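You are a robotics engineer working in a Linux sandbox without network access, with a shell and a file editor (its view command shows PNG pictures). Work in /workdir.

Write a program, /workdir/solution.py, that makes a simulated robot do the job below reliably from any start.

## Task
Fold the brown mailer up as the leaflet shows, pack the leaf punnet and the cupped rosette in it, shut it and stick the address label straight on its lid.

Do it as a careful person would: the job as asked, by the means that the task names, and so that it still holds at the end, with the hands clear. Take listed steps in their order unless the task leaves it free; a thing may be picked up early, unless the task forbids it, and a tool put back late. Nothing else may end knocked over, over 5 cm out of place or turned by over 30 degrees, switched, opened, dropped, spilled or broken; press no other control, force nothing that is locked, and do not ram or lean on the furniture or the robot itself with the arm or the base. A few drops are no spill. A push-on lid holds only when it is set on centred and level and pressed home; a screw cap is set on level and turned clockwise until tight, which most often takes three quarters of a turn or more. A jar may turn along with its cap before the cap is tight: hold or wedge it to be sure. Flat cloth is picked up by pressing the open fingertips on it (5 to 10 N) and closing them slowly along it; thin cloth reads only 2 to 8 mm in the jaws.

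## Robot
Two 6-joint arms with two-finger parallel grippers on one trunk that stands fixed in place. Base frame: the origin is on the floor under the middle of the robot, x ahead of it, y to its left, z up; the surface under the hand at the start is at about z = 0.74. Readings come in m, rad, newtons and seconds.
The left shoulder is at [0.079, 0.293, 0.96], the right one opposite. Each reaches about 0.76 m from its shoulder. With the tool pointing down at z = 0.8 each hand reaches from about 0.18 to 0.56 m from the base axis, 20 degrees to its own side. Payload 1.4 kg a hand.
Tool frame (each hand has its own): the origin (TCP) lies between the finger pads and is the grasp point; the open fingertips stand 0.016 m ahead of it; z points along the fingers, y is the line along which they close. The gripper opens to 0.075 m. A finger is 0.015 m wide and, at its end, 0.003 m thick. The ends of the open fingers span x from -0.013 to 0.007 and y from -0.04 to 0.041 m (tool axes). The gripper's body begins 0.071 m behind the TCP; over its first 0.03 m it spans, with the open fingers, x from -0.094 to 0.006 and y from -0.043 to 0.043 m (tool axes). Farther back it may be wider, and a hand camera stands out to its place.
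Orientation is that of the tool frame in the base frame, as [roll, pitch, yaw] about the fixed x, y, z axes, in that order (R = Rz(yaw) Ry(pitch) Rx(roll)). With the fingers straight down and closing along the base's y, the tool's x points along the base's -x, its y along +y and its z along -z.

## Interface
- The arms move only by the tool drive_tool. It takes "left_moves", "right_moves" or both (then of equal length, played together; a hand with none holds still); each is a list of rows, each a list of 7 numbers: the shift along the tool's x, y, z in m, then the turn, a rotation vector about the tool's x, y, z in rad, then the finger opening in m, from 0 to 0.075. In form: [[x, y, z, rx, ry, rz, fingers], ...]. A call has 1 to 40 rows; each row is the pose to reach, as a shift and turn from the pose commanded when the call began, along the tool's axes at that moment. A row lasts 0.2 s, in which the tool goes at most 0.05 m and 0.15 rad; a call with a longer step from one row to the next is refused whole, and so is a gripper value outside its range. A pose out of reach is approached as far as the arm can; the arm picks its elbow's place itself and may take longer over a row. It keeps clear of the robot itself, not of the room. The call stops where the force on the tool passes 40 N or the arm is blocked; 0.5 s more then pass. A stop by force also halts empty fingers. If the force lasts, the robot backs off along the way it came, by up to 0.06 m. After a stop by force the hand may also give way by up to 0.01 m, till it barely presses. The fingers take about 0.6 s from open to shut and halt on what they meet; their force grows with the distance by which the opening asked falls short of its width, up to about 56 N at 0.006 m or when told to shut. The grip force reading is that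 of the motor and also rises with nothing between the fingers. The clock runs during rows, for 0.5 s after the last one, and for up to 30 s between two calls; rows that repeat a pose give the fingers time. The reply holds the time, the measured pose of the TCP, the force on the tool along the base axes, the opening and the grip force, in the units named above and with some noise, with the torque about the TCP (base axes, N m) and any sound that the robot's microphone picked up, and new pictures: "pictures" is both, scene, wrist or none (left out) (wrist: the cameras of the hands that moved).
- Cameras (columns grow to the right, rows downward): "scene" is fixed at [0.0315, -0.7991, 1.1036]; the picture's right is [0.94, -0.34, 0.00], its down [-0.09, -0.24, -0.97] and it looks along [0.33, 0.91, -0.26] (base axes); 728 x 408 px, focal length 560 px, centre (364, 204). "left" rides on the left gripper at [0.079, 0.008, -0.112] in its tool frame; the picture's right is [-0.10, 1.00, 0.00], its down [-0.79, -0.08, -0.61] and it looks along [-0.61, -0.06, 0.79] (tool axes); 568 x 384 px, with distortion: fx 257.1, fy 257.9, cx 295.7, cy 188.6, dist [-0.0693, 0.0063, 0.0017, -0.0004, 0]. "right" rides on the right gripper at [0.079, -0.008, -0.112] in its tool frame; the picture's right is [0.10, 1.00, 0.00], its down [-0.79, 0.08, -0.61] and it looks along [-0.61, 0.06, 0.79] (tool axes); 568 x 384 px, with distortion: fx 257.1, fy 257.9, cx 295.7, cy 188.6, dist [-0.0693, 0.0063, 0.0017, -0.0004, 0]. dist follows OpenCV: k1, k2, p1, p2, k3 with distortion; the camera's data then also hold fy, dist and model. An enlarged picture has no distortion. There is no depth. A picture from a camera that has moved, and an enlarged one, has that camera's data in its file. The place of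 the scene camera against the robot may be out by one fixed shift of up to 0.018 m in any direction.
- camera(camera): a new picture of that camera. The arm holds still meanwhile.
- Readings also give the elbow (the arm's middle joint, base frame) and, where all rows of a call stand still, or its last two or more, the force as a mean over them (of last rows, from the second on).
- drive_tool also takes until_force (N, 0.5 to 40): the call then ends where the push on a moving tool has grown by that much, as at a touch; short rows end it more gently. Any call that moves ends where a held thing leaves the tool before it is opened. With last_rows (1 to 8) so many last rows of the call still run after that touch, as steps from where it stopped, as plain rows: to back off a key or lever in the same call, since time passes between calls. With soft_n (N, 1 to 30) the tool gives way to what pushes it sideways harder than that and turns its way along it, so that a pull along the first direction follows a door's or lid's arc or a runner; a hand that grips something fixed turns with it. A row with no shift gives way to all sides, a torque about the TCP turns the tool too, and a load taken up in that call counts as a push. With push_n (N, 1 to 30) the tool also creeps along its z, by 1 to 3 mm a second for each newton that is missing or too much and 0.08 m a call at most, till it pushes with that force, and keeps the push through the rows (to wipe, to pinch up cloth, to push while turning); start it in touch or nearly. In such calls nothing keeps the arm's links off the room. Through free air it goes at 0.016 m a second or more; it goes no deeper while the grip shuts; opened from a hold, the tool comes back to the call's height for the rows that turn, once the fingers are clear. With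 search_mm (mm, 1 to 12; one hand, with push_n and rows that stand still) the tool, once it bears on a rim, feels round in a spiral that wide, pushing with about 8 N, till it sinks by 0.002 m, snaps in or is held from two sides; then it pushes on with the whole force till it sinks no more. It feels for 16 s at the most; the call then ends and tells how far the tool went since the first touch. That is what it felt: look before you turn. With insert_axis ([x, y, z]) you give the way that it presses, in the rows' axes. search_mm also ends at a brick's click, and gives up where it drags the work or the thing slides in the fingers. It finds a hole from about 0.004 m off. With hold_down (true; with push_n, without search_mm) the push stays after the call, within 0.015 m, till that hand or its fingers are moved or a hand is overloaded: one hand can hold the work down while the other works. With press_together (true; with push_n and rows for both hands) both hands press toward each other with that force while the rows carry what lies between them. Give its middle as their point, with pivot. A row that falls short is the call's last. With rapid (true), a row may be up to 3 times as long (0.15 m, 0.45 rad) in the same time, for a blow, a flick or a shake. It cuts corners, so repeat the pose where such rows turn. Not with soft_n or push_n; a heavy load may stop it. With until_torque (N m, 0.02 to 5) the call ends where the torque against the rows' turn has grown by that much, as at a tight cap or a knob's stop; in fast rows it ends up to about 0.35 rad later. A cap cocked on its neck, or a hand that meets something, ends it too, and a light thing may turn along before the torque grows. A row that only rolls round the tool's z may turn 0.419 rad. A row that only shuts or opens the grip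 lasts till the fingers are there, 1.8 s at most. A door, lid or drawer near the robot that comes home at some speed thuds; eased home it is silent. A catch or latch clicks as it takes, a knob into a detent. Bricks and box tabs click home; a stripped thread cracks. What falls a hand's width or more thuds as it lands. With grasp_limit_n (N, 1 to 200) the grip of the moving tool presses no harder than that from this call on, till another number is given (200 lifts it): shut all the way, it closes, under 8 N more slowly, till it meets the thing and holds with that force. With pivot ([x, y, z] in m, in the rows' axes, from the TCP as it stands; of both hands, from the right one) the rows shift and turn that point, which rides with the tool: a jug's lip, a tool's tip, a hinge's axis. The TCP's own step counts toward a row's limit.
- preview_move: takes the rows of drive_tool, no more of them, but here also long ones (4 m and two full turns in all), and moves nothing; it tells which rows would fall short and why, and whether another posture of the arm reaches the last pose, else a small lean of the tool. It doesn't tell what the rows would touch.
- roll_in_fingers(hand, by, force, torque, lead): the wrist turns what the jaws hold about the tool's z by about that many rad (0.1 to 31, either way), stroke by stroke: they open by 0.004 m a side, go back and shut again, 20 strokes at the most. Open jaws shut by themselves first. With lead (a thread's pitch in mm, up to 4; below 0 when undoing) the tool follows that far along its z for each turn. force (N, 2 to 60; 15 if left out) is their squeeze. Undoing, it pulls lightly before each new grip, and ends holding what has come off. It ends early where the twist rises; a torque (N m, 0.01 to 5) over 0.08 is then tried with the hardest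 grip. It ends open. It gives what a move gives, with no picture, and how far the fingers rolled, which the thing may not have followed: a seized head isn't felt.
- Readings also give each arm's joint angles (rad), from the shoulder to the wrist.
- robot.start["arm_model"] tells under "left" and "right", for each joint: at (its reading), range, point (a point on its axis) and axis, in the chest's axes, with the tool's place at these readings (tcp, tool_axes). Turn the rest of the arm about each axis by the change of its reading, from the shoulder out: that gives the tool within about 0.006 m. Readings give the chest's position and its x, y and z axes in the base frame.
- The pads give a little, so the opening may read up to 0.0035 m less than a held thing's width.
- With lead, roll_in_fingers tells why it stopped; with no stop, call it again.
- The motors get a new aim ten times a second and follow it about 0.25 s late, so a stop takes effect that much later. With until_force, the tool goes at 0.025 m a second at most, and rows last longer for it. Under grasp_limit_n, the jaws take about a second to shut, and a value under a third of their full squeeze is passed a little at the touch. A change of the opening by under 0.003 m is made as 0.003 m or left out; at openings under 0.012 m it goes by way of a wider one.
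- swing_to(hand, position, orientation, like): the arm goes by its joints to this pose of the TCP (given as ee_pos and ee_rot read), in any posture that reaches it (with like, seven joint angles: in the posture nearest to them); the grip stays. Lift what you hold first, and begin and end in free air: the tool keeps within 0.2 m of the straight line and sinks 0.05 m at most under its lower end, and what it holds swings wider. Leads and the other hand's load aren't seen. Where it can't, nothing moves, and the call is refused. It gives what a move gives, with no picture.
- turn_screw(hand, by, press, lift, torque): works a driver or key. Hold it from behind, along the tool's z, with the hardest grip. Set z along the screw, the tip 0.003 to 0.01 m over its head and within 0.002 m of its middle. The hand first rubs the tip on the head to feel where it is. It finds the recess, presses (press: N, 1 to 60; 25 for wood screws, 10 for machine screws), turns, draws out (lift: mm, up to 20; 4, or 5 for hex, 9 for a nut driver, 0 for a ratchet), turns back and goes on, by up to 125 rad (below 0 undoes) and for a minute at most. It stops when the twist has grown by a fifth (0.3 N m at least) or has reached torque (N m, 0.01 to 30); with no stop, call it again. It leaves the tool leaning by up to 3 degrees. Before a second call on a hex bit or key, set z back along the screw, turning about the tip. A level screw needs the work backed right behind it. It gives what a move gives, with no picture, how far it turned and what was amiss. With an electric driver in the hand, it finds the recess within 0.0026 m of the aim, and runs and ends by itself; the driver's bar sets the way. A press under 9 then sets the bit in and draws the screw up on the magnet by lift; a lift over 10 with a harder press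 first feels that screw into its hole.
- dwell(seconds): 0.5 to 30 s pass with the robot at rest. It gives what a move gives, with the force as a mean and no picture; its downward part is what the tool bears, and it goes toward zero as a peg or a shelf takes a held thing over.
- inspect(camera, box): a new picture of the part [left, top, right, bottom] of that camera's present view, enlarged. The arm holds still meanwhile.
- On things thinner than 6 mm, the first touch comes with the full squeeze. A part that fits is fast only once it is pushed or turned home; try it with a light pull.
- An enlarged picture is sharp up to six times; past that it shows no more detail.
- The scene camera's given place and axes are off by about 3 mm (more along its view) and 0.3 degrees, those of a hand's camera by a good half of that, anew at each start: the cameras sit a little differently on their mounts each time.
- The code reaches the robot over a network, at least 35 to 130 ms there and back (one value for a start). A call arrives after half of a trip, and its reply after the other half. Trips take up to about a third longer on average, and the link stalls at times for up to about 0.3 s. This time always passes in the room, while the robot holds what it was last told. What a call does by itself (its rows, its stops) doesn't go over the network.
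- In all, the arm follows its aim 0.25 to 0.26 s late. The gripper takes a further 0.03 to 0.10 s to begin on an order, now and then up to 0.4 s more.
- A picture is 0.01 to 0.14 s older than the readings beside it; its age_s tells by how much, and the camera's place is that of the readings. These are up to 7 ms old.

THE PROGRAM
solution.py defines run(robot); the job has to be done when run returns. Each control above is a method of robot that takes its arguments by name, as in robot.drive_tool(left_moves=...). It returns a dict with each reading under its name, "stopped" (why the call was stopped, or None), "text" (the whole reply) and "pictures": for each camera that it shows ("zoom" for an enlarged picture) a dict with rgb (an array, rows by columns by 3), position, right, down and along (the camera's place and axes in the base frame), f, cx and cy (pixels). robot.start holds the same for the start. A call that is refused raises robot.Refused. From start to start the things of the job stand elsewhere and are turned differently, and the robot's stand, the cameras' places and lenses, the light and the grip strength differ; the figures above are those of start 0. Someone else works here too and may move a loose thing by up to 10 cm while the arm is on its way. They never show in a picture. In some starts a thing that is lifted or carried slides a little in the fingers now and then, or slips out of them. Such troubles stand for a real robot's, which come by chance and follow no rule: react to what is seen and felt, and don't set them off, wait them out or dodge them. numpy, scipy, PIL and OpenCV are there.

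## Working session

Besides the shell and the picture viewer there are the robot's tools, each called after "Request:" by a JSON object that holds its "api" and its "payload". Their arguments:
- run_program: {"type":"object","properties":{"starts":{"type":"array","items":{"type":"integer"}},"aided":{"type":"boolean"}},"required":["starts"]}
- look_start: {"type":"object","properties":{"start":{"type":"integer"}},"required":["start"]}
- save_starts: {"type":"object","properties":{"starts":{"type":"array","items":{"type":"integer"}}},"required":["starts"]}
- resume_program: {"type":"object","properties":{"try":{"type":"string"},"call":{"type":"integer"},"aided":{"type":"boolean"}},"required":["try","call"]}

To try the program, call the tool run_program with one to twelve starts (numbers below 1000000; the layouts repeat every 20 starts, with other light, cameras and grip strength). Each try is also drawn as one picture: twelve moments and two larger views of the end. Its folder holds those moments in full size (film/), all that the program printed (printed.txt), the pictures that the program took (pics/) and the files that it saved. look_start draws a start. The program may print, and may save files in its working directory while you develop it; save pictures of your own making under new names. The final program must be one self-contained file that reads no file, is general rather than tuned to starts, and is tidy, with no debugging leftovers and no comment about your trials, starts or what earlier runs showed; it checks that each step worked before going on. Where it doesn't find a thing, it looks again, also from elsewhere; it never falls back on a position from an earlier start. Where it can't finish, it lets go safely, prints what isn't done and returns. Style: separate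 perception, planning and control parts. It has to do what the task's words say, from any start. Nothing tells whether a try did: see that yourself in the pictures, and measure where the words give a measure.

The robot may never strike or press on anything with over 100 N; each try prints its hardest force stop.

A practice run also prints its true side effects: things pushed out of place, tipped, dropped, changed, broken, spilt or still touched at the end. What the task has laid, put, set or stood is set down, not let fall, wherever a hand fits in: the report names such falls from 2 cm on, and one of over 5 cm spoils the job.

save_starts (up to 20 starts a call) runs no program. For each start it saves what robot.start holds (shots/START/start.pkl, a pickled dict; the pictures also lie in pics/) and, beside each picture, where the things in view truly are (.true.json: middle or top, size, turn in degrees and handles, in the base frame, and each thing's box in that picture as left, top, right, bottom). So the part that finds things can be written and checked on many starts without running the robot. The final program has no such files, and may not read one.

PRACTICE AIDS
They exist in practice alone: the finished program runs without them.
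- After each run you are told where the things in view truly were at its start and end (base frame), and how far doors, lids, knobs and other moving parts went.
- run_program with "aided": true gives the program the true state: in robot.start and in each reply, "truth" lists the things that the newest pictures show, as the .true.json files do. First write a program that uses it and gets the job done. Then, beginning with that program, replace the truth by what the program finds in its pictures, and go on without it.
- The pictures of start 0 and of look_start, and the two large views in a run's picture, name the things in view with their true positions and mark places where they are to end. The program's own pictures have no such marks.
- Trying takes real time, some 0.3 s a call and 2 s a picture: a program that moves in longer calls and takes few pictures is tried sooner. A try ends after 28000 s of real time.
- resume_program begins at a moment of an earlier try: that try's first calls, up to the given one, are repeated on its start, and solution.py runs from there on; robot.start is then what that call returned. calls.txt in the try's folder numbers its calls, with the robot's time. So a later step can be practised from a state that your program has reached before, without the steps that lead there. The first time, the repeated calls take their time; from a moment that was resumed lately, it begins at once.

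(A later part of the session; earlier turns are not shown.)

```bash
cd /workdir && cat src/e_plan.py src/e_stroke.py src/f_ctl.py
```

```text
# ======================================================================
# Planning: free ways for the arms
# ======================================================================

class Room:
    """What one arm has to keep clear of."""

    def __init__(self, hand, boxes, other_arm, opening):
        self.hand, self.other_arm, self.opening = hand, other_arm, opening
        self.blocks = Blocks(boxes)

    def gaps(self, q):
        balls = arm_balls(self.hand, q, self.opening)
        return np.append(self.blocks.gaps(balls), gap_between(balls, self.other_arm) - 0.01)

    def way(self, start, goal, room=0.015):
        """Joint angles from start to goal with free straight stretches between them."""
        near = [(q, np.minimum(self.gaps(q) - 0.002, room)) for q in (start, goal)]

        def free(q):
            need = np.minimum(*(least + 0.06 * np.abs(q - end).max() for end, least in near))
            return (self.gaps(q) >= np.minimum(need, room)).all()

        def joined(a, b):
            count = int(np.abs(b - a).max() / 0.035) + 1
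            return all(free(a + (b - a) * k / count) for k in sorted(range(1, count + 1), key=lambda k: -(k & -k)))

        if joined(start, goal):
            return [goal]
        random = np.random.default_rng(0)
        trees = [[(start, None)], [(goal, None)]]
        for attempt in range(4000):
            grown, other = trees[attempt % 2], trees[1 - attempt % 2]
            aim = start + (goal - start) * random.uniform() + random.normal(size=6) * (0.25 + attempt / 3000)
            aim = np.clip(aim, JOINT_LOW + 0.1, JOINT_HIGH - 0.1)
            parent = min(grown, key=lambda node: np.linalg.norm(node[0] - aim))
            q = parent[0] + (aim - parent[0]) * min(1, 0.4 / np.linalg.norm(aim - parent[0]))
            if joined(parent[0], q):
                grown.append((q, parent))
                meeting = min(other, key=lambda node: np.linalg.norm(node[0] - q))
                if joined(q, meeting[0]):
                    halves = [lineage(grown[-1]), lineage(meeting)][::1 - 2 * (attempt % 2)]
                    return straightened(halves[0][::-1] + halves[1], joined)
        raise Trouble(f"the {self.hand} arm finds no free way")


def lineage(node):
    return [] if node is None else [node[0]] + lineage(node[1])


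def straightened(way, joined):
    """The way without its start and without the corners that can be cut."""
    kept, at = [], 0
    while at < len(way) - 1:
        at = next(k for k in range(len(way) - 1, at, -1) if k == at + 1 or joined(way[at], way[k]))
        kept.append(way[at])
    return kept


# ======================================================================
# Planning: strokes of a hand on the mailer
# ======================================================================

def orientation_grid(leans=90, rolls=24, widest=66 * DEG):
    """Evenly spread orientations of a tool that points more or less down."""
    k = np.arange(leans)
    by, toward = np.arccos(1 - (1 - np.cos(widest)) * k / (leans - 1)), k * np.pi * (3 - np.sqrt(5))
    leaned = rot_z(toward) @ rot_y(by) @ rot_z(-toward)
    return (leaned[:, None] @ rot_z(np.arange(rolls) * 2 * np.pi / rolls) @ DOWN).reshape(-1, 3, 3)


ANY_WAY = orientation_grid()
TABLE = (shift([0.5, 0.0, TABLE_TOP - 0.1]), cuboid(2.0, 2.0, 0.2))


def shortage(have, want, scale):
    return (np.maximum(want - have, 0) / scale) ** 2


class Key:
    """A moment of a stroke: a point of the tool lies at a point of a panel and pushes.

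    Lengths are in mm and forces in N, along the axes of the flat blank; `ways` are the tool's allowed orientations
    in the level frame of the mailer.
    """

    def __init__(self, mailer, panel, point, push=(0, 0, 0), opening=0, ways=ANY_WAY, tool=(0, 0, 0), rows=1,
                 stop=False, rigid=False, wait=0, settle=False):
        self.mailer, self.panel, self.rows, self.rigid = mailer, panel, rows, rigid
        self.stop, self.wait, self.settle = stop or settle or wait > 0, wait, settle
        self.point, self.push = np.array(point) * MM, np.array(push, float)
        self.opening, self.tool = opening * MM, TIP + np.array(tool) * MM
        self.ways = rot_z(yaw_of(mailer.pose)) @ np.reshape(ways, (-1, 3, 3))

    def place(self):
        return apply(self.mailer.poses()[self.panel], self.point)

    def force(self):
        return self.mailer.poses()[self.panel][:3, :3] @ self.push

    def span(self):
        """The opening with which the hand is rated: what is held between the jaws is not in their way."""
        return max(self.opening, 0.022 * self.rigid)

    def poses(self):
        return tip_pose(self.ways, self.place(), self.tool)

    def slabs(self):
        """The panels as obstacles. Those being touched are thickened on their far side, so nothing goes through."""
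        slabs = self.mailer.boxes()
        if self.opening == 0 and abs(self.point[2]) > CARD / 3:
            for name in family(self.panel):
                if name == self.panel or abs(self.mailer.angles[name]) < 20 * DEG and self.panel != "base":
                    slabs[name] = slabs[name][0] @ shift(-np.sign(self.point[2]) * BACKING / 2 * Z), PANELS[name].thick_slab
        return slabs

    def toward(self, other, t):
        """The moment a fraction t of the way to the other key."""
        between = copy.copy(other)
        between.mailer = self.mailer.toward(other.mailer, t)
        point = self.point if self.panel == other.panel else apply(inv(self.mailer.poses()[other.panel]), self.place())
        push = self.force() @ self.mailer.poses()[other.panel][:3, :3]
        between.point, between.push = point + t * (other.point - point), push + t * (other.push - push)
        between.opening = self.opening + t * (other.opening - self.opening)
        between.tool = self.tool + t * (other.tool - self.tool)
        between.stop = other.stop and t == 1
        return between


class Judge:
    """Rates poses of one hand: 0 is comfortable and clear of everything, a few is tight, 100 or more will not do."""

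    def __init__(self, arm, things, other_arm):
        self.arm, self.other_arm = arm, other_arm
        self.things = Blocks({"plinth": PLINTH} | things)

    def parts(self, poses, opening, slabs):
        """The costs of each pose by cause; `slabs` are the panels, which only the fingertips may come near."""
        q = inverse(self.arm.hand, poses)
        margin = joint_margin(q - self.arm.calibration.values[:6])
        costs = {"joints": shortage(margin, 0.3, 0.12) + 100 * (margin < 0.06),
                 "stretch": shortage(q[:, 2] - FOREARM_BEND, 1.1, 0.25)}
        live = np.flatnonzero(margin >= 0.06)
        if len(live) == 0:
            return costs
        balls = arm_balls(self.arm.hand, q[live], opening)
        tips = apply(poses[live], TIP + np.outer([-0.5, 0.5], Y) * opening)
        from_tips = np.linalg.norm(balls[:, :, None, :3] - tips[:, None], axis=3).min(2)
        padded = balls + np.clip(0.16 * from_tips - 5 * MM, -5 * MM, 8 * MM)[..., None] * [0, 0, 0, 1]
        panels = Blocks({"table": TABLE} | slabs)
        found = dict(zip(panels.names, shortage(panels.gaps(padded[:, :-5]), 0, 3 * MM)))
        gaps = self.things.gaps(balls[:, :-5])
        found |= zip(self.things.names, shortage(gaps, 15 * MM, 6 * MM) + 100 * (gaps < 2 * MM))
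        gap = gap_between(balls, self.other_arm)
        found["other arm"] = shortage(gap, 35 * MM, 10 * MM) + 100 * (gap < 10 * MM)
        for name, cost in found.items():
            costs[name] = np.zeros(len(poses))
            costs[name][live] = cost
        return costs

    def cost(self, poses, opening, slabs):
        return sum(self.parts(poses, opening, slabs).values()) + 0.5 * (1 + poses[:, 2, 2])


class Stroke:
    """The rows of a stroke through its keys, with the tool turned the best way at each."""

    def __init__(self, judge, keys, step=0.008):
        self.hand = judge.arm.hand
        chosen, self.cost = self._best_ways(judge, keys)
        self.rows = [(chosen[0], keys[0])]
        for A, B, a, b in zip(chosen, chosen[1:], keys, keys[1:]):
            way = 2 * np.linalg.norm(a.toward(b, 0.5).place() - a.place())
            turn = np.abs(inverse(self.hand, A) - inverse(self.hand, B)).max()
            count = max(b.rows, int(max(way / step, turn / 0.09) + 0.5))
            for t in np.arange(1, count + 1) / count:
                key = a.toward(b, t)
                self.rows.append((tip_pose(blend(A, B, t)[:3, :3], key.place(), key.tool), key))

    def _best_ways(self, judge, keys, kept=250):
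        layers, total, before, best = [], None, None, None
        for key in keys:
            poses = key.poses()
            cost = judge.cost(poses, key.span(), key.slabs())
            best = best if key.rigid else np.argsort(cost)[:kept]
            q, cost, parents = inverse(self.hand, poses[best]), cost[best], None
            if total is not None:
                moves = total + 2 * ((q[:, None] - before) ** 2).sum(2) + 1e4 * key.rigid * (1 - np.eye(len(q), len(before)))
                parents, cost = moves.argmin(1), cost + moves.min(1)
            layers.append((poses[best], parents))
            total, before = cost, q
        at, chosen = total.argmin(), []
        for poses, parents in layers[::-1]:
            chosen.insert(0, poses[at])
            at = None if parents is None else parents[at]
        return chosen, total.min()

    def samples(self, count=10):
        return [self.rows[int(k)] for k in np.linspace(0, len(self.rows) - 1, count)]

    def swept(self):
        """The balls of the arm all along the stroke."""
        return np.vstack([arm_balls(self.hand, inverse(self.hand, T), key.opening) for T, key in self.samples()])

    def slabs(self):
        """The panels all along the stroke."""
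        seen = {}
        for _, key in self.samples():
            for name, (T, slab) in key.mailer.boxes().items():
                seen[name, T.round(3).tobytes()] = T, slab
        return seen

# ======================================================================
# Control
# ======================================================================

OPEN = 0.075
STIFFNESS = np.array([80.0, 80.0, 80.0, 10.0, 10.0, 10.0])
FRICTION = np.array([0.38, 0.18, 0.39, 0.78, 0.78, 0.75]) * DEG
FRICTION_PER_TORQUE = np.array([0.0, 0.14, 0.12, 0.0, 0.0, 0.0]) * DEG
HABIT_SPREAD = np.r_[np.full(6, 0.25), np.full(6, 0.03), 0.07]


class Arm:
    """What is known of one arm, and the commands that make up for its friction."""

    def __init__(self, hand, reply):
        self.hand = hand
        self.calibration = Calibration(hand)
        self.commanded = read_pose(reply, hand)
        self.joints = inverse(hand, self.commanded)
        self.aim = self.joints.copy()
        self.sense = np.zeros(6)
        self.bias = np.zeros(6)
        self.push = np.zeros(3)
        self.habits, self.habit_slopes, self.lessons = np.zeros(13), np.zeros((6, 13)), []
        self.opening = self.width = reply[hand + "_grip_width"]
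        self.goal = self.tool()

    def tool(self):
        """The true pose of the TCP."""
        return self.calibration.tool(self.joints, self.sense, self.load(self.joints, self.push))

    def load(self, q, push):
        """The torque that bends each joint."""
        return gravity_torque(self.hand, q) - push @ jacobian(self.hand, q)[:3]

    def tip(self):
        return apply(self.tool(), TIP)

    def lag(self):
        """How far the fingertips have stayed from where they were sent."""
        return self.tip() - apply(self.goal, TIP)

    def reading_for(self, T):
        q = inverse(self.hand, T)
        return q - self.calibration.error(q, self.sense)

    def margin(self, T):
        return joint_margin(self.reading_for(T))

    def command_for(self, T, push):
        """The pose to command next so that the TCP truly goes to T and the fingertips push with that force."""
        q0 = inverse(self.hand, T)
        if joint_margin(q0) < -0.15:
            raise Trouble(f"the {self.hand} arm cannot reach that pose")
        aim = q0 - self.calibration.error(q0, 0)
        self.sense = np.clip(self.sense + (aim - self.aim) / 0.0015, -1, 1)
        self.aim, self.goal, self.push = aim, T, np.asarray(push, float)
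        friction = FRICTION + FRICTION_PER_TORQUE * np.abs(self.load(q0, self.push))
        droop = gravity_torque(self.hand, q0) / STIFFNESS
        self.habit_slopes = np.c_[np.diag(self.sense * friction), np.diag(-droop), -droop] * HABIT_SPREAD
        q = aim + self.sense * (friction + self.calibration.values[6:12]) + self.habit_slopes @ self.habits + self.bias
        q += self.push @ jacobian(self.hand, q0)[:3] * (1 / STIFFNESS + self.calibration.sag)
        return forward(self.hand, np.clip(q, JOINT_LOW + 0.004, JOINT_HIGH - 0.004))

    def shortfall(self):
        """By how much each joint's reading falls short of its aim."""
        return self.aim + self.sense * self.calibration.values[6:12] - self.joints

    def learn(self):
        """At rest in free air: refit how much more friction and droop this arm has than is usual."""
        needed = self.shortfall() + self.habit_slopes @ self.habits + self.bias
        if np.abs(self.shortfall()).max() < 2.5 * DEG:
            self.lessons.append(np.c_[self.habit_slopes, needed] / (0.25 * DEG))
            rows = np.vstack(self.lessons)
            self.habits = np.linalg.solve(rows[:, :-1].T @ rows[:, :-1] + np.eye(13), rows[:, :-1].T @ rows[:, -1])

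    def trim(self, gain=1.0, limit=np.inf):
        """Lean the commands on by what the joints fell short."""
        short = self.shortfall()
        short[np.abs(short) < 0.0012] = 0
        back = (short * self.sense < 0) | (np.abs(self.sense) < 1)
        self.sense = np.where(back & (short != 0), np.sign(short), self.sense)
        self.bias = np.clip(self.bias + gain * np.where(back, 0, short), -limit, limit)

    def start_afresh(self):
        """Take the measured pose as the commanded one, as the robot does after a stop."""
        self.commanded, self.aim = forward(self.hand, self.joints), self.joints.copy()
        self.sense, self.bias, self.push = np.zeros(6), np.zeros(6), np.zeros(3)
        self.goal = self.tool()

    def update(self, reply):
        self.joints = inverse(self.hand, read_pose(reply, self.hand))
        self.width = reply[self.hand + "_grip_width"]
        self.force = np.array(reply[self.hand + "_contact_force"])


class Rig:
    """Moves the hands along true poses and takes pictures with true camera poses."""

    def __init__(self, robot):
        self.robot = robot
        self.arms = {h: Arm(h, robot.start) for h in HANDS}
        self.reply = robot.start
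        self.heard = []

    def __getitem__(self, hand):
        return self.arms[hand]

    def play(self, tracks, openings=None, pushes=None, carrying=False, **options):
        """Run one true pose a row for each hand in `tracks`; shorter tracks wait at their end."""
        count = max(len(track) for track in tracks.values())
        commands = {}
        for hand, track in tracks.items():
            arm = self.arms[hand]
            widths = (openings or {}).get(hand, arm.opening)
            widths = list(np.atleast_1d(widths))
            forces = list(np.atleast_2d((pushes or {}).get(hand, arm.push)))
            rows = zip(*((list(items) + [items[-1]] * count)[:count] for items in (track, forces, widths)))
            commands[hand] = [(arm.command_for(T, F), float(np.clip(w, 0, OPEN))) for T, F, w in rows]
        return self._drive(commands, carrying, options)

    def _drive(self, commands, carrying, options):
        while any(commands.values()):
            commands, moves = self._within_row_limits(commands), {}
            for hand, rows in commands.items():
                arm = self.arms[hand]
                back = inv(arm.commanded)
                moves[hand + "_moves"] = [[*map(float, untwist(back @ T)), w] for T, w in rows[:40]]
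                arm.commanded, arm.opening = rows[:40][-1]
            self._take(self.robot.drive_tool(**moves, **options))
            text, done = self.reply["text"], 40
            let_go = re.search(r"stopped in row (\d+).*left the tool", text)
            if let_go and not carrying:
                count = len(next(iter(commands.values())))
                done = min(int(let_go[1]), count - 1)
                for hand, arm in self.arms.items():
                    commands.setdefault(hand, [(arm.commanded, arm.opening)] * count)
                    arm.commanded = read_pose(self.reply, hand)
            elif self.reply["stopped"] or "short" in text:
                for hand in HANDS:
                    if self.reply["stopped"] or hand + " hand out of reach" in text:
                        self.arms[hand].start_afresh()
                return False
            commands = {hand: rows[done:] for hand, rows in commands.items()}
        return True

    def _within_row_limits(self, commands):
        last = {h: self.arms[h].commanded for h in commands}
        split = {h: [] for h in commands}
        for rows in zip(*commands.values()):
            steps = [untwist(inv(last[h]) @ T) for h, (T, _) in zip(commands, rows)]
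            parts = int(max(max(np.linalg.norm(s[:3]) / 0.047, np.linalg.norm(s[3:]) / 0.14) for s in steps)) + 1
            for h, (T, width) in zip(commands, rows):
                split[h] += [(blend(last[h], T, k / parts, np.zeros(3)), width) for k in range(1, parts + 1)]
                last[h] = T
        return split

    def _take(self, reply):
        self.reply = reply
        for arm in self.arms.values():
            arm.update(reply)

    def line(self, hand, poses, speed):
        """Rows that take the fingertips straight through the given poses, at `speed` in m/s."""
        rows, last = [], self.arms[hand].goal
        for T in poses:
            way = np.linalg.norm(apply(T, TIP) - apply(last, TIP))
            turn = np.linalg.norm(to_rotvec(last[:3, :3].T @ T[:3, :3]))
            count = int(max(way / (0.2 * speed), turn / min(0.11, 1.2 * speed))) + 1
            rows += [blend(last, T, k / count) for k in range(1, count + 1)]
            last = T
        return rows

    def swing(self, hand, poses):
        """Rows that go through the given poses evenly in the joints."""
        rows, last = [], inverse(hand, self.arms[hand].goal)
        for T in poses:
            q = inverse(hand, T)
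            count = int(np.abs(q - last).max() / 0.08) + 1
            rows += [forward(hand, last + (q - last) * k / count) for k in range(1, count + 1)]
            last = q
        return rows

    def eased(self, hand, rows):
        """The same rows with a gentle end."""
        before = rows[-2] if len(rows) > 1 else self.arms[hand].goal
        return rows[:-1] + [blend(before, rows[-1], t) for t in (0.6, 0.9, 1.0, 1.0)]

    def move(self, hand, *poses, speed=0.08, opening=None, **options):
        rows = self.eased(hand, self.line(hand, poses, speed))
        return self.play({hand: rows}, None if opening is None else {hand: opening}, **options)

    def settle(self, hand, tolerance=0.0008, tries=4, limit=0.03):
        """Trim the commands till the fingertips are where they were sent."""
        arm = self.arms[hand]
        for _ in range(tries):
            if np.linalg.norm(arm.lag()) < tolerance:
                return True
            arm.trim(limit=limit)
            self.play({hand: [arm.goal] * 2})
        return np.linalg.norm(arm.lag()) < tolerance

    def grip(self, hand, opening, rows=4, **options):
        return self.play({hand: [self.arms[hand].goal] * rows}, {hand: opening}, **options)

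    def look(self, camera, box=None):
        """A new picture, enlarged if a box is given, with the true pose of its camera."""
        if box is None:
            picture = Picture(self.robot.camera(camera=camera)["pictures"][camera])
        else:
            picture = Picture(self.robot.inspect(camera=camera, box=[int(b) for b in box])["pictures"]["zoom"])
        if camera in HANDS:
            arm = self.arms[camera]
            picture.hand, picture.joints, picture.sense = camera, arm.joints.copy(), arm.sense.copy()
            picture.mount = inv(forward(camera, arm.joints)) @ picture.pose
            picture.pose = arm.tool() @ arm.calibration.mount_error @ picture.mount
        mask_hands(picture, self.arms)
        return picture
```

```bash
cd /workdir && cat src/g_folds.py src/h_goods.py src/i_lid.py; cat dev/common2.py dev/e38.py dev/e39.py dev/spy.py dev/build.py dev/off.py
```

```text
# ======================================================================
# Planning: the folds. Each is a list of keys for the hand on the given side of the mailer.
# ======================================================================

SETTING_TIME = 12


def grasp_ways(mailer, panel, into, spread):
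    """Orientations with the pads on a panel's faces, pointing about along `into` in the flat blank's axes."""
    tilt = rot_z(-yaw_of(mailer.pose)) @ mailer.poses()[panel][:3, :3]
    z = unit(into)
    ways = tilt @ rot_z(np.arange(-spread, spread + 1, 6) * DEG) @ np.column_stack([np.cross(Z, z), Z, z])
    return np.concatenate([ways, ways @ rot_z(np.pi)])


ASTRIDE = (rot_x(np.arange(-24, 49, 3) * DEG)[:, None] @ rot_y(np.array([-6, 0, 6]) * DEG)
           @ rot_z(np.pi / 2) @ DOWN).reshape(-1, 3, 3)


def overfold_back(mailer, side, top):
    """Press the back wall far over and hold it there, so that it springs back to upright."""
    s, start = SIDE[side], mailer.angles["back"] / DEG

    def key(angle, u, v, w, push, **options):
        return Key(mailer.folded(back=angle), "back", (s * u, v, w), (0, 0, push), **options)

    stages = [(start, 106, 166, -20, 1), (55, 106, 166, -18, 1), (75, 104, 166, -14, 1.5), (95, 85, 160, -5, 1.5),
              (112, 70, 135, -4, 2), (130, 55, 102, -3, 3)]
    stages = [stage for stage in stages if stage[0] >= start]
    back = [key(*stage[:4], stage[4] / 2) for stage in stages[::-1] if stage[0] > 90]
    return [key(start, 150, 166, -22, 0), *(key(*stage) for stage in stages), key(top, 55, 98, -3, 4),
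            key(top, 55, 98, -3, 4, rows=2, wait=SETTING_TIME), *back, key(84, 95, 160, -22, 0),
            key(84, 150, 160, -28, 0)]


def take_front(mailer, side):
    """Pinch the front wall, which stands it upright."""
    s, angle = SIDE[side], min(mailer.angles["front"], np.pi / 2)
    v = -49 - (64 * np.cos(angle) + 33 / np.tan(angle)) / 2
    ways = grasp_ways(mailer.folded(front=90), "front", Y, 48)
    ways = ways[ways[:, 0, 2] * s < -0.45]
    taken = Mailer(mailer.pose @ shift([0, (v + 49) * MM, 0]), mailer.angles).folded(front=90)
    u, opening = (38, 36) if mailer.angles[side + " outer"] > 1 else (48, 56)
    return [Key(mailer, "base", (s * (u + 20), v, 83), opening=opening, ways=ways),
            Key(mailer, "base", (s * u, v, 33), opening=opening, ways=ways, rigid=True, rows=8),
            Key(taken, "base", (s * u, -49, 33), ways=ways, rigid=True, rows=8)]


def fold_ear(mailer, side, wall, top, wait, flip):
    """Push an ear far round with one finger while the other backs its wall, so that it springs back square."""
    name, s, t = f"{side} {wall} ear", SIDE[side], 1 if wall == "back" else -1
    start = mailer.angles[name] / DEG
    ways = np.array([rot_z(s * t * skew * DEG) @ rot_y(s * by * DEG) @ rot_z((1 - s * flip) * np.pi / 2) @ DOWN
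                     for skew in range(-6, 31, 6) for by in range(6, 55, 3)])

    def key(angle, radius, height, opening, w=-2, push=0, **options):
        return Key(mailer.folded(**{name: angle}), name, (s * (80 + radius), t * (49 + height), w), (0, 0, push),
                   opening, ways, (0, -s * t * flip * opening / 2, 0), **options)

    sweep = [key(*stage, push=2) for stage in ((0, 37, 14, 38), (28, 39, 19, 38), (50, 38, 24, 38), (75, 35, 27, 39),
                                               (100, 31, 29, 36)) if stage[0] > start - 1]
    gap = 2 + 24 * np.sin(top * DEG)
    return [key(start, 62, 50, 38, -14), key(start, 37, 14, 38, -10), *sweep,
            key(125, 26, 29, 26, push=2, rows=3, stop=True), key(top, 24, 28, gap, push=2, rows=5),
            key(top, 24, 28, gap, push=2, rows=2, wait=wait), key(125, 26, 27, 26, push=1, rows=5),
            key(100, 28, 25, 34, -3), key(90, 30, 25, 38, -14), key(90, 30, 55, 38, -45)]


def side_key(mailer, side, angles, radius, v, w, push=0, drag=0, opening=0, **options):
    """A fingertip lies behind the inner wall; of open jaws it is the inner one."""
    s = SIDE[side]
    if opening:
        options |= {"ways": ASTRIDE, "tool": (0, s * opening / 2, 0)}
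    folded = mailer.folded(**{f"{side} {part}": angle for part, angle in zip(("outer", "top", "inner"), angles)})
    return Key(folded, side + " inner", (s * (153.1 + radius), v, w), (s * drag, 0, push), opening, **options)


def roll_side(mailer, side):
    """From under the raised side flap: sweep it up, roll it in over the ears and bring the jaws round it."""
    key = partial(side_key, mailer, side)
    return [key((7, 0, 0), 78, -34, -11), key((7, 0, 0), 50, -34, -9, stop=True),
            key((35, 0, 0), 47, -20, -10, 1.5), key((60, 0, 0), 42, -12, -4, 1.5), key((91, 0, 0), 38, -8, -3, 2),
            key((91, 20, 0), 38, -8, -3, 3, opening=1), key((91, 30, 0), 39, -8, -3, 3, opening=66, rows=12, stop=True),
            key((91, 55, 10), 42, -8, -3, 3, 1, 66), key((91, 70, 25), 45, -8, -3, 3, 1, 66, stop=True),
            key((91, 72, 55), 44, -6, -3, 2, 1, 60, stop=True), key((90, 75, 80), 42, -5, -3, 2, 0.5, 36, rows=5, stop=True),
            key((90, 85, 88), 40, -5, -1.5, opening=18, rows=5, stop=True)]


def press_ridge(mailer, side, force):
    """Leave the side wall and press its ridge home."""
    s = SIDE[side]

    def key(v, w, opening, push=0, **options):
        return Key(mailer, "base", (s * 80, v, w), (0, 0, -push), opening, ASTRIDE, **options)

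    return [key(-5, 20, 30), key(-12, 80, 30, rows=6), key(-12, 80, 0, rows=4), key(-10, 65, 0, rows=4),
            key(-10, 65, 0, force, rows=4), key(-10, 65, 0, force, rows=3, stop=True), key(-10, 66, 0, rows=2),
            key(-25, 100, 0)]


# ======================================================================
# Planning: the goods
# ======================================================================

class Good:
    """A thing to pack. It stands on the origin of its frame, and the jaws take it across its y axis (mm, N, degrees).

    It is set down with a slight tilt, which keeps the thick part of the outer finger off the side wall.
    """

    def __init__(self, size, symmetry, squeeze, place, tilt, grip, lean):
        self.size, self.squeeze = np.array(size) * MM, squeeze
        low_edge = self.size[1] / 2 * abs(np.sin(tilt * DEG))
        self.place = pose(rot_y(tilt * DEG) @ rot_z(np.pi / 2), [*np.array(place) * MM, CARD / 2 + low_edge])
        self.grip = tip_pose(rot_y(-lean * DEG) @ DOWN, np.array(grip) * MM)
        self.turns = pose(rot_z(np.arange(symmetry) * 2 * np.pi / symmetry), np.zeros(3))

    def block(self, T):
        return T @ shift(Z * self.size[2] / 2), cuboid(*self.size)


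GOODS = {"rosette": Good((48, 48, 23), 24, 3, (-35, 6), 12, (0, 0, 8), 34),
         "punnet": Good((85, 52, 17), 2, 4, (27, 1), -6, (-2, 0, 5), 30)}


# ======================================================================
# Planning: the lid
# ======================================================================

def take_lid(mailer, side):
    """Pinch the upper corner of the lid, to steady it for the far wing; then tilt it till its crease has given way."""
    s, start = SIDE[side], mailer.angles["lid"] / DEG

    def key(angle, u=46, v=197, down=0, opening=0, **options):
        folded = mailer.folded(lid=angle)
        ways = grasp_ways(folded, "lid", (-s * 0.64, -0.77, 0), 12)
        return Key(folded, "lid", (s * u, v, 0), -down * folded.poses()["lid"][2, :3], opening,
                   ways[s * ways[:, 0, 0] > 0], **({"rigid": True} | options))

    return [key(start, 95, 262, opening=34, rigid=False), key(start, opening=34, rows=8, settle=True),
            key(start, rows=4), key(start, down=9, rows=4, stop=True), key(20, down=6, rows=6), key(35, down=4, rows=4),
            key(52, down=3, rows=4), key(52, down=3, rows=2, wait=4), key(26, rows=6), key(26, opening=26, rows=3, stop=True),
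            key(26, 100, 262, opening=26)]


def fold_wing(mailer, side, top, wait):
    """Push a wing far round with one finger, the other backing the lid."""
    name, s = side + " wing", SIDE[side]
    start = mailer.angles[name] / DEG
    ways = np.array([rot_z(s * skew * DEG) @ rot_y(s * by * DEG) @ rot_z((1 - s) * np.pi / 2) @ DOWN
                     for skew in range(-6, 31, 6) for by in range(40, 71, 5)])

    def key(angle, radius, height, opening, w=-2, push=0, **options):
        return Key(mailer.folded(**{name: angle}), name, (s * (72.2 + radius), 111.6 + height, w), (0, 0, push),
                   opening, ways, (0, -s * opening / 2, 0), **options)

    sweep = [key(22, 44, 43, 46, push=3.5, rows=5), key(44, 45, 44, 46, push=3, rows=5, stop=True),
             key(64, 45, 46, 46, push=2.5, rows=4, stop=True), key(84, 41, 50, 44, push=2.5, rows=4), key(102, 35, 54, 39, push=2)]
    sweep = [step for step in sweep if step.mailer.angles[name] > start * DEG]
    gap = 2 + 28 * np.sin(top * DEG)
    return [key(start, 75, 55, 46, -16), key(start, 43, 42, 46, -12, settle=True), *sweep,
            key(125, 30, 55, 29, push=2, rows=3, stop=True), key(top, 28, 55, gap, push=2, rows=5),
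            key(top, 28, 55, gap, push=2, rows=2, wait=wait), key(125, 30, 55, 29, push=1, rows=5),
            key(100, 32, 55, 38, -3), key(90, 34, 55, 42, -14), key(90, 34, 65, 42, -65)]


def jaws_along_v(side, tilt):
    """Orientations whose jaws close in the mailer's v-w plane, the far finger higher by the tilt."""
    return rot_x(tilt) @ rot_y(np.arange(-30, 31, 6) * DEG) @ rot_z((1 + SIDE[side]) * np.pi / 2) @ DOWN


def lower_lid(mailer, side):
    """Push the lid on till its flap lies on the front wall. The finger rubs toward the hinge, which steadies the box."""
    s, start, flat = SIDE[side], mailer.angles["lid"] / DEG, jaws_along_v(side, 0)

    def key(angle, u, v, w, down=0, **options):
        folded = mailer.folded(lid=angle)
        return Key(folded, "lid", (s * u, v, w), -down * folded.poses()["lid"][2, :3], **options)

    sweep = [key(40, 5, 190, -3, 2, stop=True), key(55, 0, 180, -2, 2.5, stop=True)]
    return [key(start, 30, 215, -35), key(start, 10, 200, -9, settle=True),
            *(step for step in sweep if step.mailer.angles["lid"] > start * DEG), key(70, 0, 174, -1.5, 3, ways=flat, stop=True),
            key(87, 0, 173, -1.5, 4, ways=flat), key(87, 0, 173, -1.5, 4, ways=flat, rows=2, wait=SETTING_TIME)]


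def tuck_in(mailer, side):
    """With one finger on the lid, the other bends the flap down round the front wall and guides it in behind it."""

    def key(lid, tuck, down=0, clear=0, reach=34, **options):
        folded = mailer.folded(lid=lid, tuck=tuck)
        poses = folded.placed(np.eye(4)).poses()
        on_lid = np.array([0, 173, -1.5])
        across = apply(poses["lid"], on_lid * MM) - apply(poses["tuck"], np.array([0, 206.4 + reach, -1.5 - clear]) * MM)
        opening = np.linalg.norm(across) / MM
        return Key(folded, "lid", on_lid, -down * poses["lid"][2, :3], opening,
                   jaws_along_v(side, np.arctan2(across[2], across[1])), (0, -SIDE[side] * opening / 2, 0), **options)

    return [key(87, 0, 4, 3, rows=8, stop=True), key(87, 10, 12, rows=3), key(86, 30, 12, rows=4, stop=True), key(83, 60, 10, stop=True),
            key(78, 76, 8), key(66, 92, 5, stop=True), key(50, 103, 3, stop=True), key(47, 114, 3, rows=4, stop=True),
            key(62, 112, 3, rows=6, stop=True), key(68, 100, 3, 28, rows=5, stop=True)]
def mask_hands(p,arms):
    p.free[:4]=p.free[-4:]=0; p.free[:,:4]=p.free[:,-4:]=0
SHORT={'front wall':'F','back wall':'B','lid':'L','tuck flap':'T'}
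LONG={'front wall':'front','back wall':'back','lid':'lid','tuck flap':'tuck'}
for _s in('left','right'):
    for _n,_k,_l in(('outer wall','o','outer'),('wall top','t','top'),('inner wall','i','inner'),('front ear','fe','front ear'),('back ear','be','back ear'),('lid wing','w','wing')): SHORT[_s+' '+_n]=_s[0]+_k; LONG[_s+' '+_n]=_s+' '+_l
def lean(yaw,toward=0.0,by=0.0): return from_rotvec(np.cross(Z,heading(toward*DEG))*by*DEG)@rot_z(yaw*DEG)@DOWN
def angles(robot): return ' '.join(f"{SHORT[n]}={t['now']:.0f}" for n,t in sorted(robot.truth.items()) if n in SHORT and abs(t['now'])>1.5)
def where(robot):
    m=robot.truth.get('brown mailer'); return m and (m['centre'],m['yaw'],m['tilt'])
def lineage_of(n):
    n=PANELS[n].parent; return [] if n is None else [n]+lineage_of(n)
def about(p,axis,a):
    R=from_rotvec(unit(axis)*a*DEG); p=np.array(p,float)*MM; return pose(R,p-R@p)
def flat_pose(x,y,yaw): return pose(rot_z(yaw*DEG),[x,y,.7415])
def other(h): return 'left' if h=='right' else 'right'
def describe(L,h,T):
    R=rot_z(-yaw_of(L.M.pose))@T[:3,:3]; by=np.arccos(-R[2,2]); to=np.arctan2(-R[1,2],-R[0,2]); x=(from_rotvec(np.cross(Z,heading(to))*-by)@R)[:,0]
    return '(%d,%d,%d)'%(np.arctan2(-x[1],-x[0])/DEG%360,to/DEG%360,by/DEG)
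class Lab:
    def __init__(s,robot,rig,M,things):
        s.robot,s.rig,s.M=robot,rig,M; s.things={n:(T,cuboid(*np.ptp(b.corners,axis=0),b.thickness) if isinstance(b,Slab) else cuboid(*(2*np.array(b)))) for n,(T,b) in things.items()}; s.pics='both'
    def P(s,R,p,pt=TIP): return s.M.pose@tip_pose(R,np.array(p,float)*MM,pt)
    def F(s,f): return np.array(f,float)@s.M.pose[:3,:3].T
    def loc(s,h,pt=TIP): return (apply(inv(s.M.pose)@s.rig[h].tool(),pt)*1000).round(0)
    def force(s,h): return (s.rig[h].force@s.M.pose[:3,:3]).round(0)
    def balls(s,h): a=s.rig[h]; return arm_balls(h,inverse(h,a.tool()),a.width)
    def judge(s,h,o=None): return Judge(s.rig[h],s.things,s.balls(other(h)) if o is None else o)
    def room(s,h,g): return Room(h,{'table':TABLE,'plinth':PLINTH}|s.things|s.M.boxes(),s.balls(other(h)),g)
    def go(s,h,T,g=None):
        a=s.rig[h]; g=a.opening if g is None else g; q=inverse(h,T); assert a.margin(T)>0,('margin',a.margin(T),q)
        way=s.room(h,max(g,a.width)).way(inverse(h,a.goal),q)
        s.rig.play({h:s.rig.eased(h,s.rig.swing(h,[forward(h,q) for q in way]))},{h:g},{h:[0,0,0]}); a.learn(); s.rig.settle(h,.0015,2); a.learn(); a.bias*=0
    def path(s,h,Ts,speed=0.04,g=None,f=None,ease=True,**o):
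        rows=s.rig.line(h,Ts,speed); rows=s.rig.eased(h,rows) if ease else rows
        return s.rig.play({h:rows},None if g is None else {h:g},None if f is None else {h:s.F(f)},**o)
    def press(s,h,f): s.rig.play({h:[s.rig[h].goal]*5},None,{h:[[0,0,-f*k] for k in (.2,.45,.7,1,1)]})
    def unhold(s,h,up=40):
        a=s.rig[h]; s.rig.play({h:[a.goal]*3+s.rig.line(h,[shift([0,0,up*MM])@a.goal],0.06)},None,{h:[a.push*.6,a.push*.3,[0,0,0]]})
    def park(s,h):
        k=1 if h=='right' else -1; s.go(h,tip_pose(rot_z(k*0.3)@DOWN,[0.28,-k*0.33,0.93]))
    def see(s,tag='',move=True):
        r=s.robot; r.drive_tool(**{h+'_moves':[[0,0,0,0,0,0,s.rig[h].opening]] for h in HANDS},pictures='both'); s.take(move); print(tag,f'#{r.calls}',show(s.M))
    def take(s,move=True): s.M=true_mailer(s.robot.truth,s.M)
    def save(s,name): checkpoint(s.robot,name,s.rig,s.M,s.things)
    def plan(s,h,keys,o=None,verbose=True):
        J=s.judge(h,o); S=Stroke(J,keys)
        if verbose:
            worst={}
            for T,k in S.rows:
                for n,c in J.parts(T[None],k.span(),k.slabs()).items(): worst[n]=max(worst.get(n,0),c[0])
            print(' plan %.1f'%S.cost,len(S.rows),'rows',*[describe(s,h,T) for T,k in S.samples(6)],{n:round(float(c),1) for n,c in worst.items() if c>0.5})
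        return S
    def run(s,S,start=True):
        h=S.hand; rows=[]
        if start: s.go(h,S.rows[0][0],S.rows[0][1].opening)
        for j,(T,k) in enumerate(S.rows):
            rows.append((T,k))
            if k.stop or j==len(S.rows)-1:
                s.rig.play({h:[x[0] for x in rows]},{h:[x[1].opening for x in rows]},{h:[x[1].force() for x in rows]},**({'pictures':s.pics} if k.stop else {})); rows=[]
                if k.stop and k.settle: s.rig.settle(h)
                if k.stop: print('  ',s.loc(h,k.tool),(apply(inv(s.M.pose),k.place())*1000).round(0),s.force(h),'%.0f'%(s.rig[h].width*1000),show(true_mailer(s.robot.truth,s.M)))
                if k.stop and k.wait: s.robot.dwell(seconds=k.wait)
def lab(robot):
    robot,rig,M,things=restore(robot); return Lab(robot,rig,M,things)
def sgn(h): return 1 if h=='right' else -1
def part(S,a,b):
    S=copy.copy(S); S.rows=S.rows[a:b]; return S
def stops(S): return [j+1 for j,(T,k) in enumerate(S.rows) if k.stop]
def up(T,z): return shift([0,0,z*MM])@T
def goods(L):
    h='left'; a=L.rig[h]
    for name,tn in (('rosette','cupped rosette'),('punnet','leaf punnet')):
        g=GOODS[name]; t=L.robot.truth[tn]; F=pose(rot_z(t['yaw']*DEG),[*t['centre'][:2],.752]); P=F@g.turns@g.grip; c=Judge(a,{},L.balls('right')).cost(P,.07,{}); T=P[c.argmin()]
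        L.go(h,up(T,45),.075); L.path(h,[T],.04); L.rig.settle(h); L.rig.grip(h,0,10,grasp_limit_n=g.squeeze); print(name,a.width,L.rig.reply[h+'_grip_force'],a.lag()*1000)
        S=L.M.pose@g.place@g.grip; w=a.width
        L.path(h,[up(T,20)],carrying=True); L.path(h,[up(T,70)],carrying=True); L.go(h,shift(L.F([0,-.045,0]))@up(S,90)); L.path(h,[up(S,78)],.04); L.rig.settle(h)
        L.path(h,[up(S,8)],.03,carrying=True); L.rig.settle(h); L.path(h,[up(S,-1)],.015,carrying=True); print(a.lag()*1000,L.force(h))
        L.rig.grip(h,w+.006); L.path(h,[up(S,75),shift(L.F([0,-.045,0]))@up(S,90)],.04); L.see('up'); t=L.robot.truth.get(tn); print(t and (apply(inv(L.M.pose),t['centre'])*1000,t['yaw'],t['tilt'])); L.go(h,tip_pose(DOWN,[.36,.24,.88]),.075); L.see('back')
    L.rig.grip(h,.07,1,grasp_limit_n=200); L.save('packed')
def holdfront(L,h,o=None):
    S=L.plan(h,take_front(L.M,h),o); L.run(S); L.rig.grip(h,0,3); L.press(h,12); L.see('held')
def letgo(L,h):
    L.rig.play({h:[L.rig[h].goal]*3},None,{h:[0,0,0]}); L.rig.grip(h,.03); L.path(h,[L.rig[h].goal@shift([0,0,-.06])]); L.park(h)
NONE=np.array([[0,0,0,.001]])
def wing(L,h):
    o=other(h); L.park(h); holdfront(L,o,L.plan(h,fold_wing(L.M,h,148,12),NONE).swept()); L.run(L.plan(h,fold_wing(L.M,h,148,12))); L.see('wing'); L.save(h+'wing')
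def plan(L):
    for yaw in (-102,-90,-78):
      L.M=L.M.placed(flat_pose(.39,-.02,yaw)).folded(lid=0,**{'left wing':90,'right wing':90}); print(yaw)
      for h in HANDS:
        L.plan(h,lower_lid(L.M,h),NONE); L.plan(h,tuck_in(L.M,h),NONE)
def after(S,keys):
    T,k=S.rows[-1]; k=copy.copy(k); k.ways=T[None,:3,:3]; k.stop=False; k.wait=0; k.rigid=False; return [k]+keys
def release(L,h):
    L.rig.play({h:[L.rig[h].goal]*3},None,{h:[0,0,0]}); L.rig.grip(h,.026); L.path(h,[L.rig[h].goal@shift([0,0,-.08])])
def plan(L):
  for yaw in (-100,-90,-80):
   for h in HANDS:
    L.M=L.M.placed(flat_pose(.39,-.02,yaw)); o=other(h); L.M=L.M.folded(**{o+' wing':90,h+' wing':0,'lid':0}); W=L.plan(h,fold_wing(L.M,h,148,12),NONE,False); H=L.plan(o,take_lid(L.M,o),W.swept()*[1,1,1,1])
    H=L.plan(o,take_lid(L.M,o),NONE); b=arm_balls(o,inverse(o,H.rows[stops(H)[1]][0]),0); L.plan(h,fold_wing(L.M,h,148,12),b)
def run(robot):
    L=lab(robot); L.see('x'); L.pics='scene'
    for h in ('right','left'):
        o=other(h)
        if h=='left': release(L,h); L.park(h)
        H=L.plan(o,take_lid(L.M,o),NONE); n=stops(H); L.run(part(H,0,n[1])); L.see('held')
        L.run(L.plan(h,fold_wing(L.M,h,148,12))); L.see('wing')
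        if L.M.angles[h+' wing']<1.3: return
    L.park(h); L.save('wings'); L.run(part(H,n[1],None),False); L.see('tilted'); L.save('tilted'); L.park(o)
    S=L.plan(h,lower_lid(L.M,h)); L.run(S); L.see('lid'); L.save('lid')
    if L.M.angles['lid']<1.3: return
    L.run(L.plan(h,after(S,tuck_in(L.M,h))),False); L.save('in')

import pickle,base64,zlib
np.set_printoptions(precision=2,suppress=True,linewidth=170)
class Spy:
    def __init__(s,robot,calls=0): s._r=robot; s.calls=calls; s.start=robot.start; s.Refused=robot.Refused; s.truth={}
    def __getattr__(s,n):
        f=getattr(s._r,n)
        def g(**k):
            r=f(**k); s.calls+=1
            with open('log.txt','a') as o: o.write(f"#{s.calls} {n} { {a:(len(b) if isinstance(b,list) else b) for a,b in k.items()} }\n"+'\n'.join(l for l in r['text'].split('\n') if 'truth' not in l)[:1500]+'\n')
            if r.get('truth') and r.get('pictures'): s.truth={t['name'].replace('brown mailer ',''):t for t in r['truth']}
            if r.get('stopped') or 'short' in r['text']: print('  !!',s.calls,r.get('stopped'),[l[:200] for l in r['text'].split('\n') if 'short' in l])
            for l in r['text'].split('\n'):
                if 'sound' in l or 'click' in l or 'thud' in l or 'heard' in l: print('  ~~',s.calls,l[:150])
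            return r
        return g
def _plain(o):
    if isinstance(o,Spy): return None
    if type(o).__module__==Spy.__module__: return ('@',type(o).__name__,{k:_plain(v) for k,v in o.__dict__.items() if k!='reply'})
    if isinstance(o,dict): return {k:_plain(v) for k,v in o.items()}
    if isinstance(o,(list,tuple)): return type(o)(_plain(v) for v in o)
    return o
def _rich(o):
    if isinstance(o,tuple) and len(o)==3 and isinstance(o[0],str) and o[0]=='@':
        x=object.__new__(globals()[o[1]]); x.__dict__.update({k:_rich(v) for k,v in o[2].items()}); return x
    if isinstance(o,dict): return {k:_rich(v) for k,v in o.items()}
    if isinstance(o,(list,tuple)): return type(o)(_rich(v) for v in o)
    return o
def keep(name,o): open(name+'.pkz','wb').write(zlib.compress(pickle.dumps(_plain(o)),1))
def fetch(f): return _rich(pickle.loads(zlib.decompress(open(f,'rb').read())))
def checkpoint(robot,name,*o): keep('ck_'+name,(robot.calls,o)); print('checkpoint',name,'call',robot.calls)
def restore(robot):
    calls,o=_rich(pickle.loads(zlib.decompress(base64.b64decode(CHECKPOINT))))
    robot=Spy(robot,calls); rig=o[0]; rig.robot=robot; rig.reply=robot.start
    for a in rig.arms.values():
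        for k,v in dict(push=np.zeros(3),habits=np.zeros(13),habit_slopes=np.zeros((6,13)),lessons=[]).items(): a.__dict__.setdefault(k,v)
    return (robot,)+tuple(o)

SHORT={'front wall':'F','back wall':'B','lid':'L','tuck flap':'T'}
LONG={'front wall':'front','back wall':'back','lid':'lid','tuck flap':'tuck'}
CENTRE={'base':(0,0),'front':(0,-80.2),'back':(0,80.7),'lid':(0,159),'tuck':(0,234.4)}
for _s in('left','right'):
    for _n,_k,_l,_c in(('outer wall','o','outer',(115,0)),('wall top','t','top',(149.7,0)),('inner wall','i','inner',(184,0)),('front ear','fe','front ear',(101.5,-79)),('back ear','be','back ear',(101.5,79)),('lid wing','w','wing',(95.2,159))):
        SHORT[_s+' '+_n]=_s[0]+_k; LONG[_s+' '+_n]=_s+' '+_l; CENTRE[_s+' '+_l]=(_c[0]*SIDE[_s],_c[1])
def true_mailer(T,M):
    M=M.folded(**{LONG[n]:t['now'] for n,t in T.items() if n in LONG}); seen={LONG[n]:t for n,t in T.items() if n in LONG}
    if 'brown mailer' in T: seen['base']=T['brown mailer']
    hidden=[n for n in PANELS if n not in seen and n!='base' and any(c in seen for c in family(n))]; P0=flat=pose(rot_z(yaw_of(M.pose)),[*M.pose[:2,3],.7415])
    def make(x): return Mailer(P0@twist(x[:6]),M.angles|{n:M.angles[n]+a for n,a in zip(hidden,x[6:])})
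    def res(x):
        Q=make(x).poses(); r=[x*[.01,.01,.05,.003,.003,.001,*[.001]*len(hidden)]]
        for n,t in seen.items():
            r.append(apply(Q[n],np.r_[CENTRE[n],0]*MM)-t['centre'])
            if 'axis' in t: a=Q[n][:3,:3]@PANELS[n].axis; r.append(0.1*(a*np.sign(a@t['axis'])-t['axis']))
        return np.concatenate(r)
    return make(least_squares(res,np.zeros(6+len(hidden))).x)
def show(M,brief=True):
    k={v:SHORT[n] for n,v in LONG.items()}; w=M.pose[:3,2]@rot_z(yaw_of(M.pose))
    return ' '.join(f"{k[n]}={a/DEG:.0f}" for n,a in M.angles.items() if abs(a)>2.5*DEG and not(brief and abs(a/DEG-90)<7 and k[n][1:] in('o','t','i','fe','be') and M.angles[n.split()[0]+' inner']>1.3))+' (%.0f %.0f %.0f %.1f)'%(*M.pose[:2,3]*1000,M.pose[2,3]*1000-741.5,yaw_of(M.pose)/DEG)+(' tilt u%.0f v%.0f'%tuple(w[:2]/DEG) if np.hypot(*w[:2])>1.5*DEG else '')
import sys,glob,base64
src=''.join(open(f).read() for f in sorted(glob.glob('/workdir/src/*.py')))+open('/workdir/dev/spy.py').read()
open('/workdir/dev/lib.py','w').write(src)
for a in sys.argv[1:]:
    src+=('\nCHECKPOINT=%r\n'%base64.b64encode(open(a,'rb').read()) if a.endswith('.pkz') else open(a).read())
if sys.argv[1:]: open('/workdir/solution.py','w').write(src); compile(src,'s','exec')
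# offline: python3 off.py ck e  -> calls plan(L)
import sys,time; exec(open('lib.py').read()); exec(open('common2.py').read())
def load(f):
    calls,(rig,M,things)=fetch(f); return Lab(None,rig,M,things)
if __name__=='__main__':
    exec(open(sys.argv[2]).read()); t=time.time(); plan(load(sys.argv[1])); print('%.1fs'%(time.time()-t))
```

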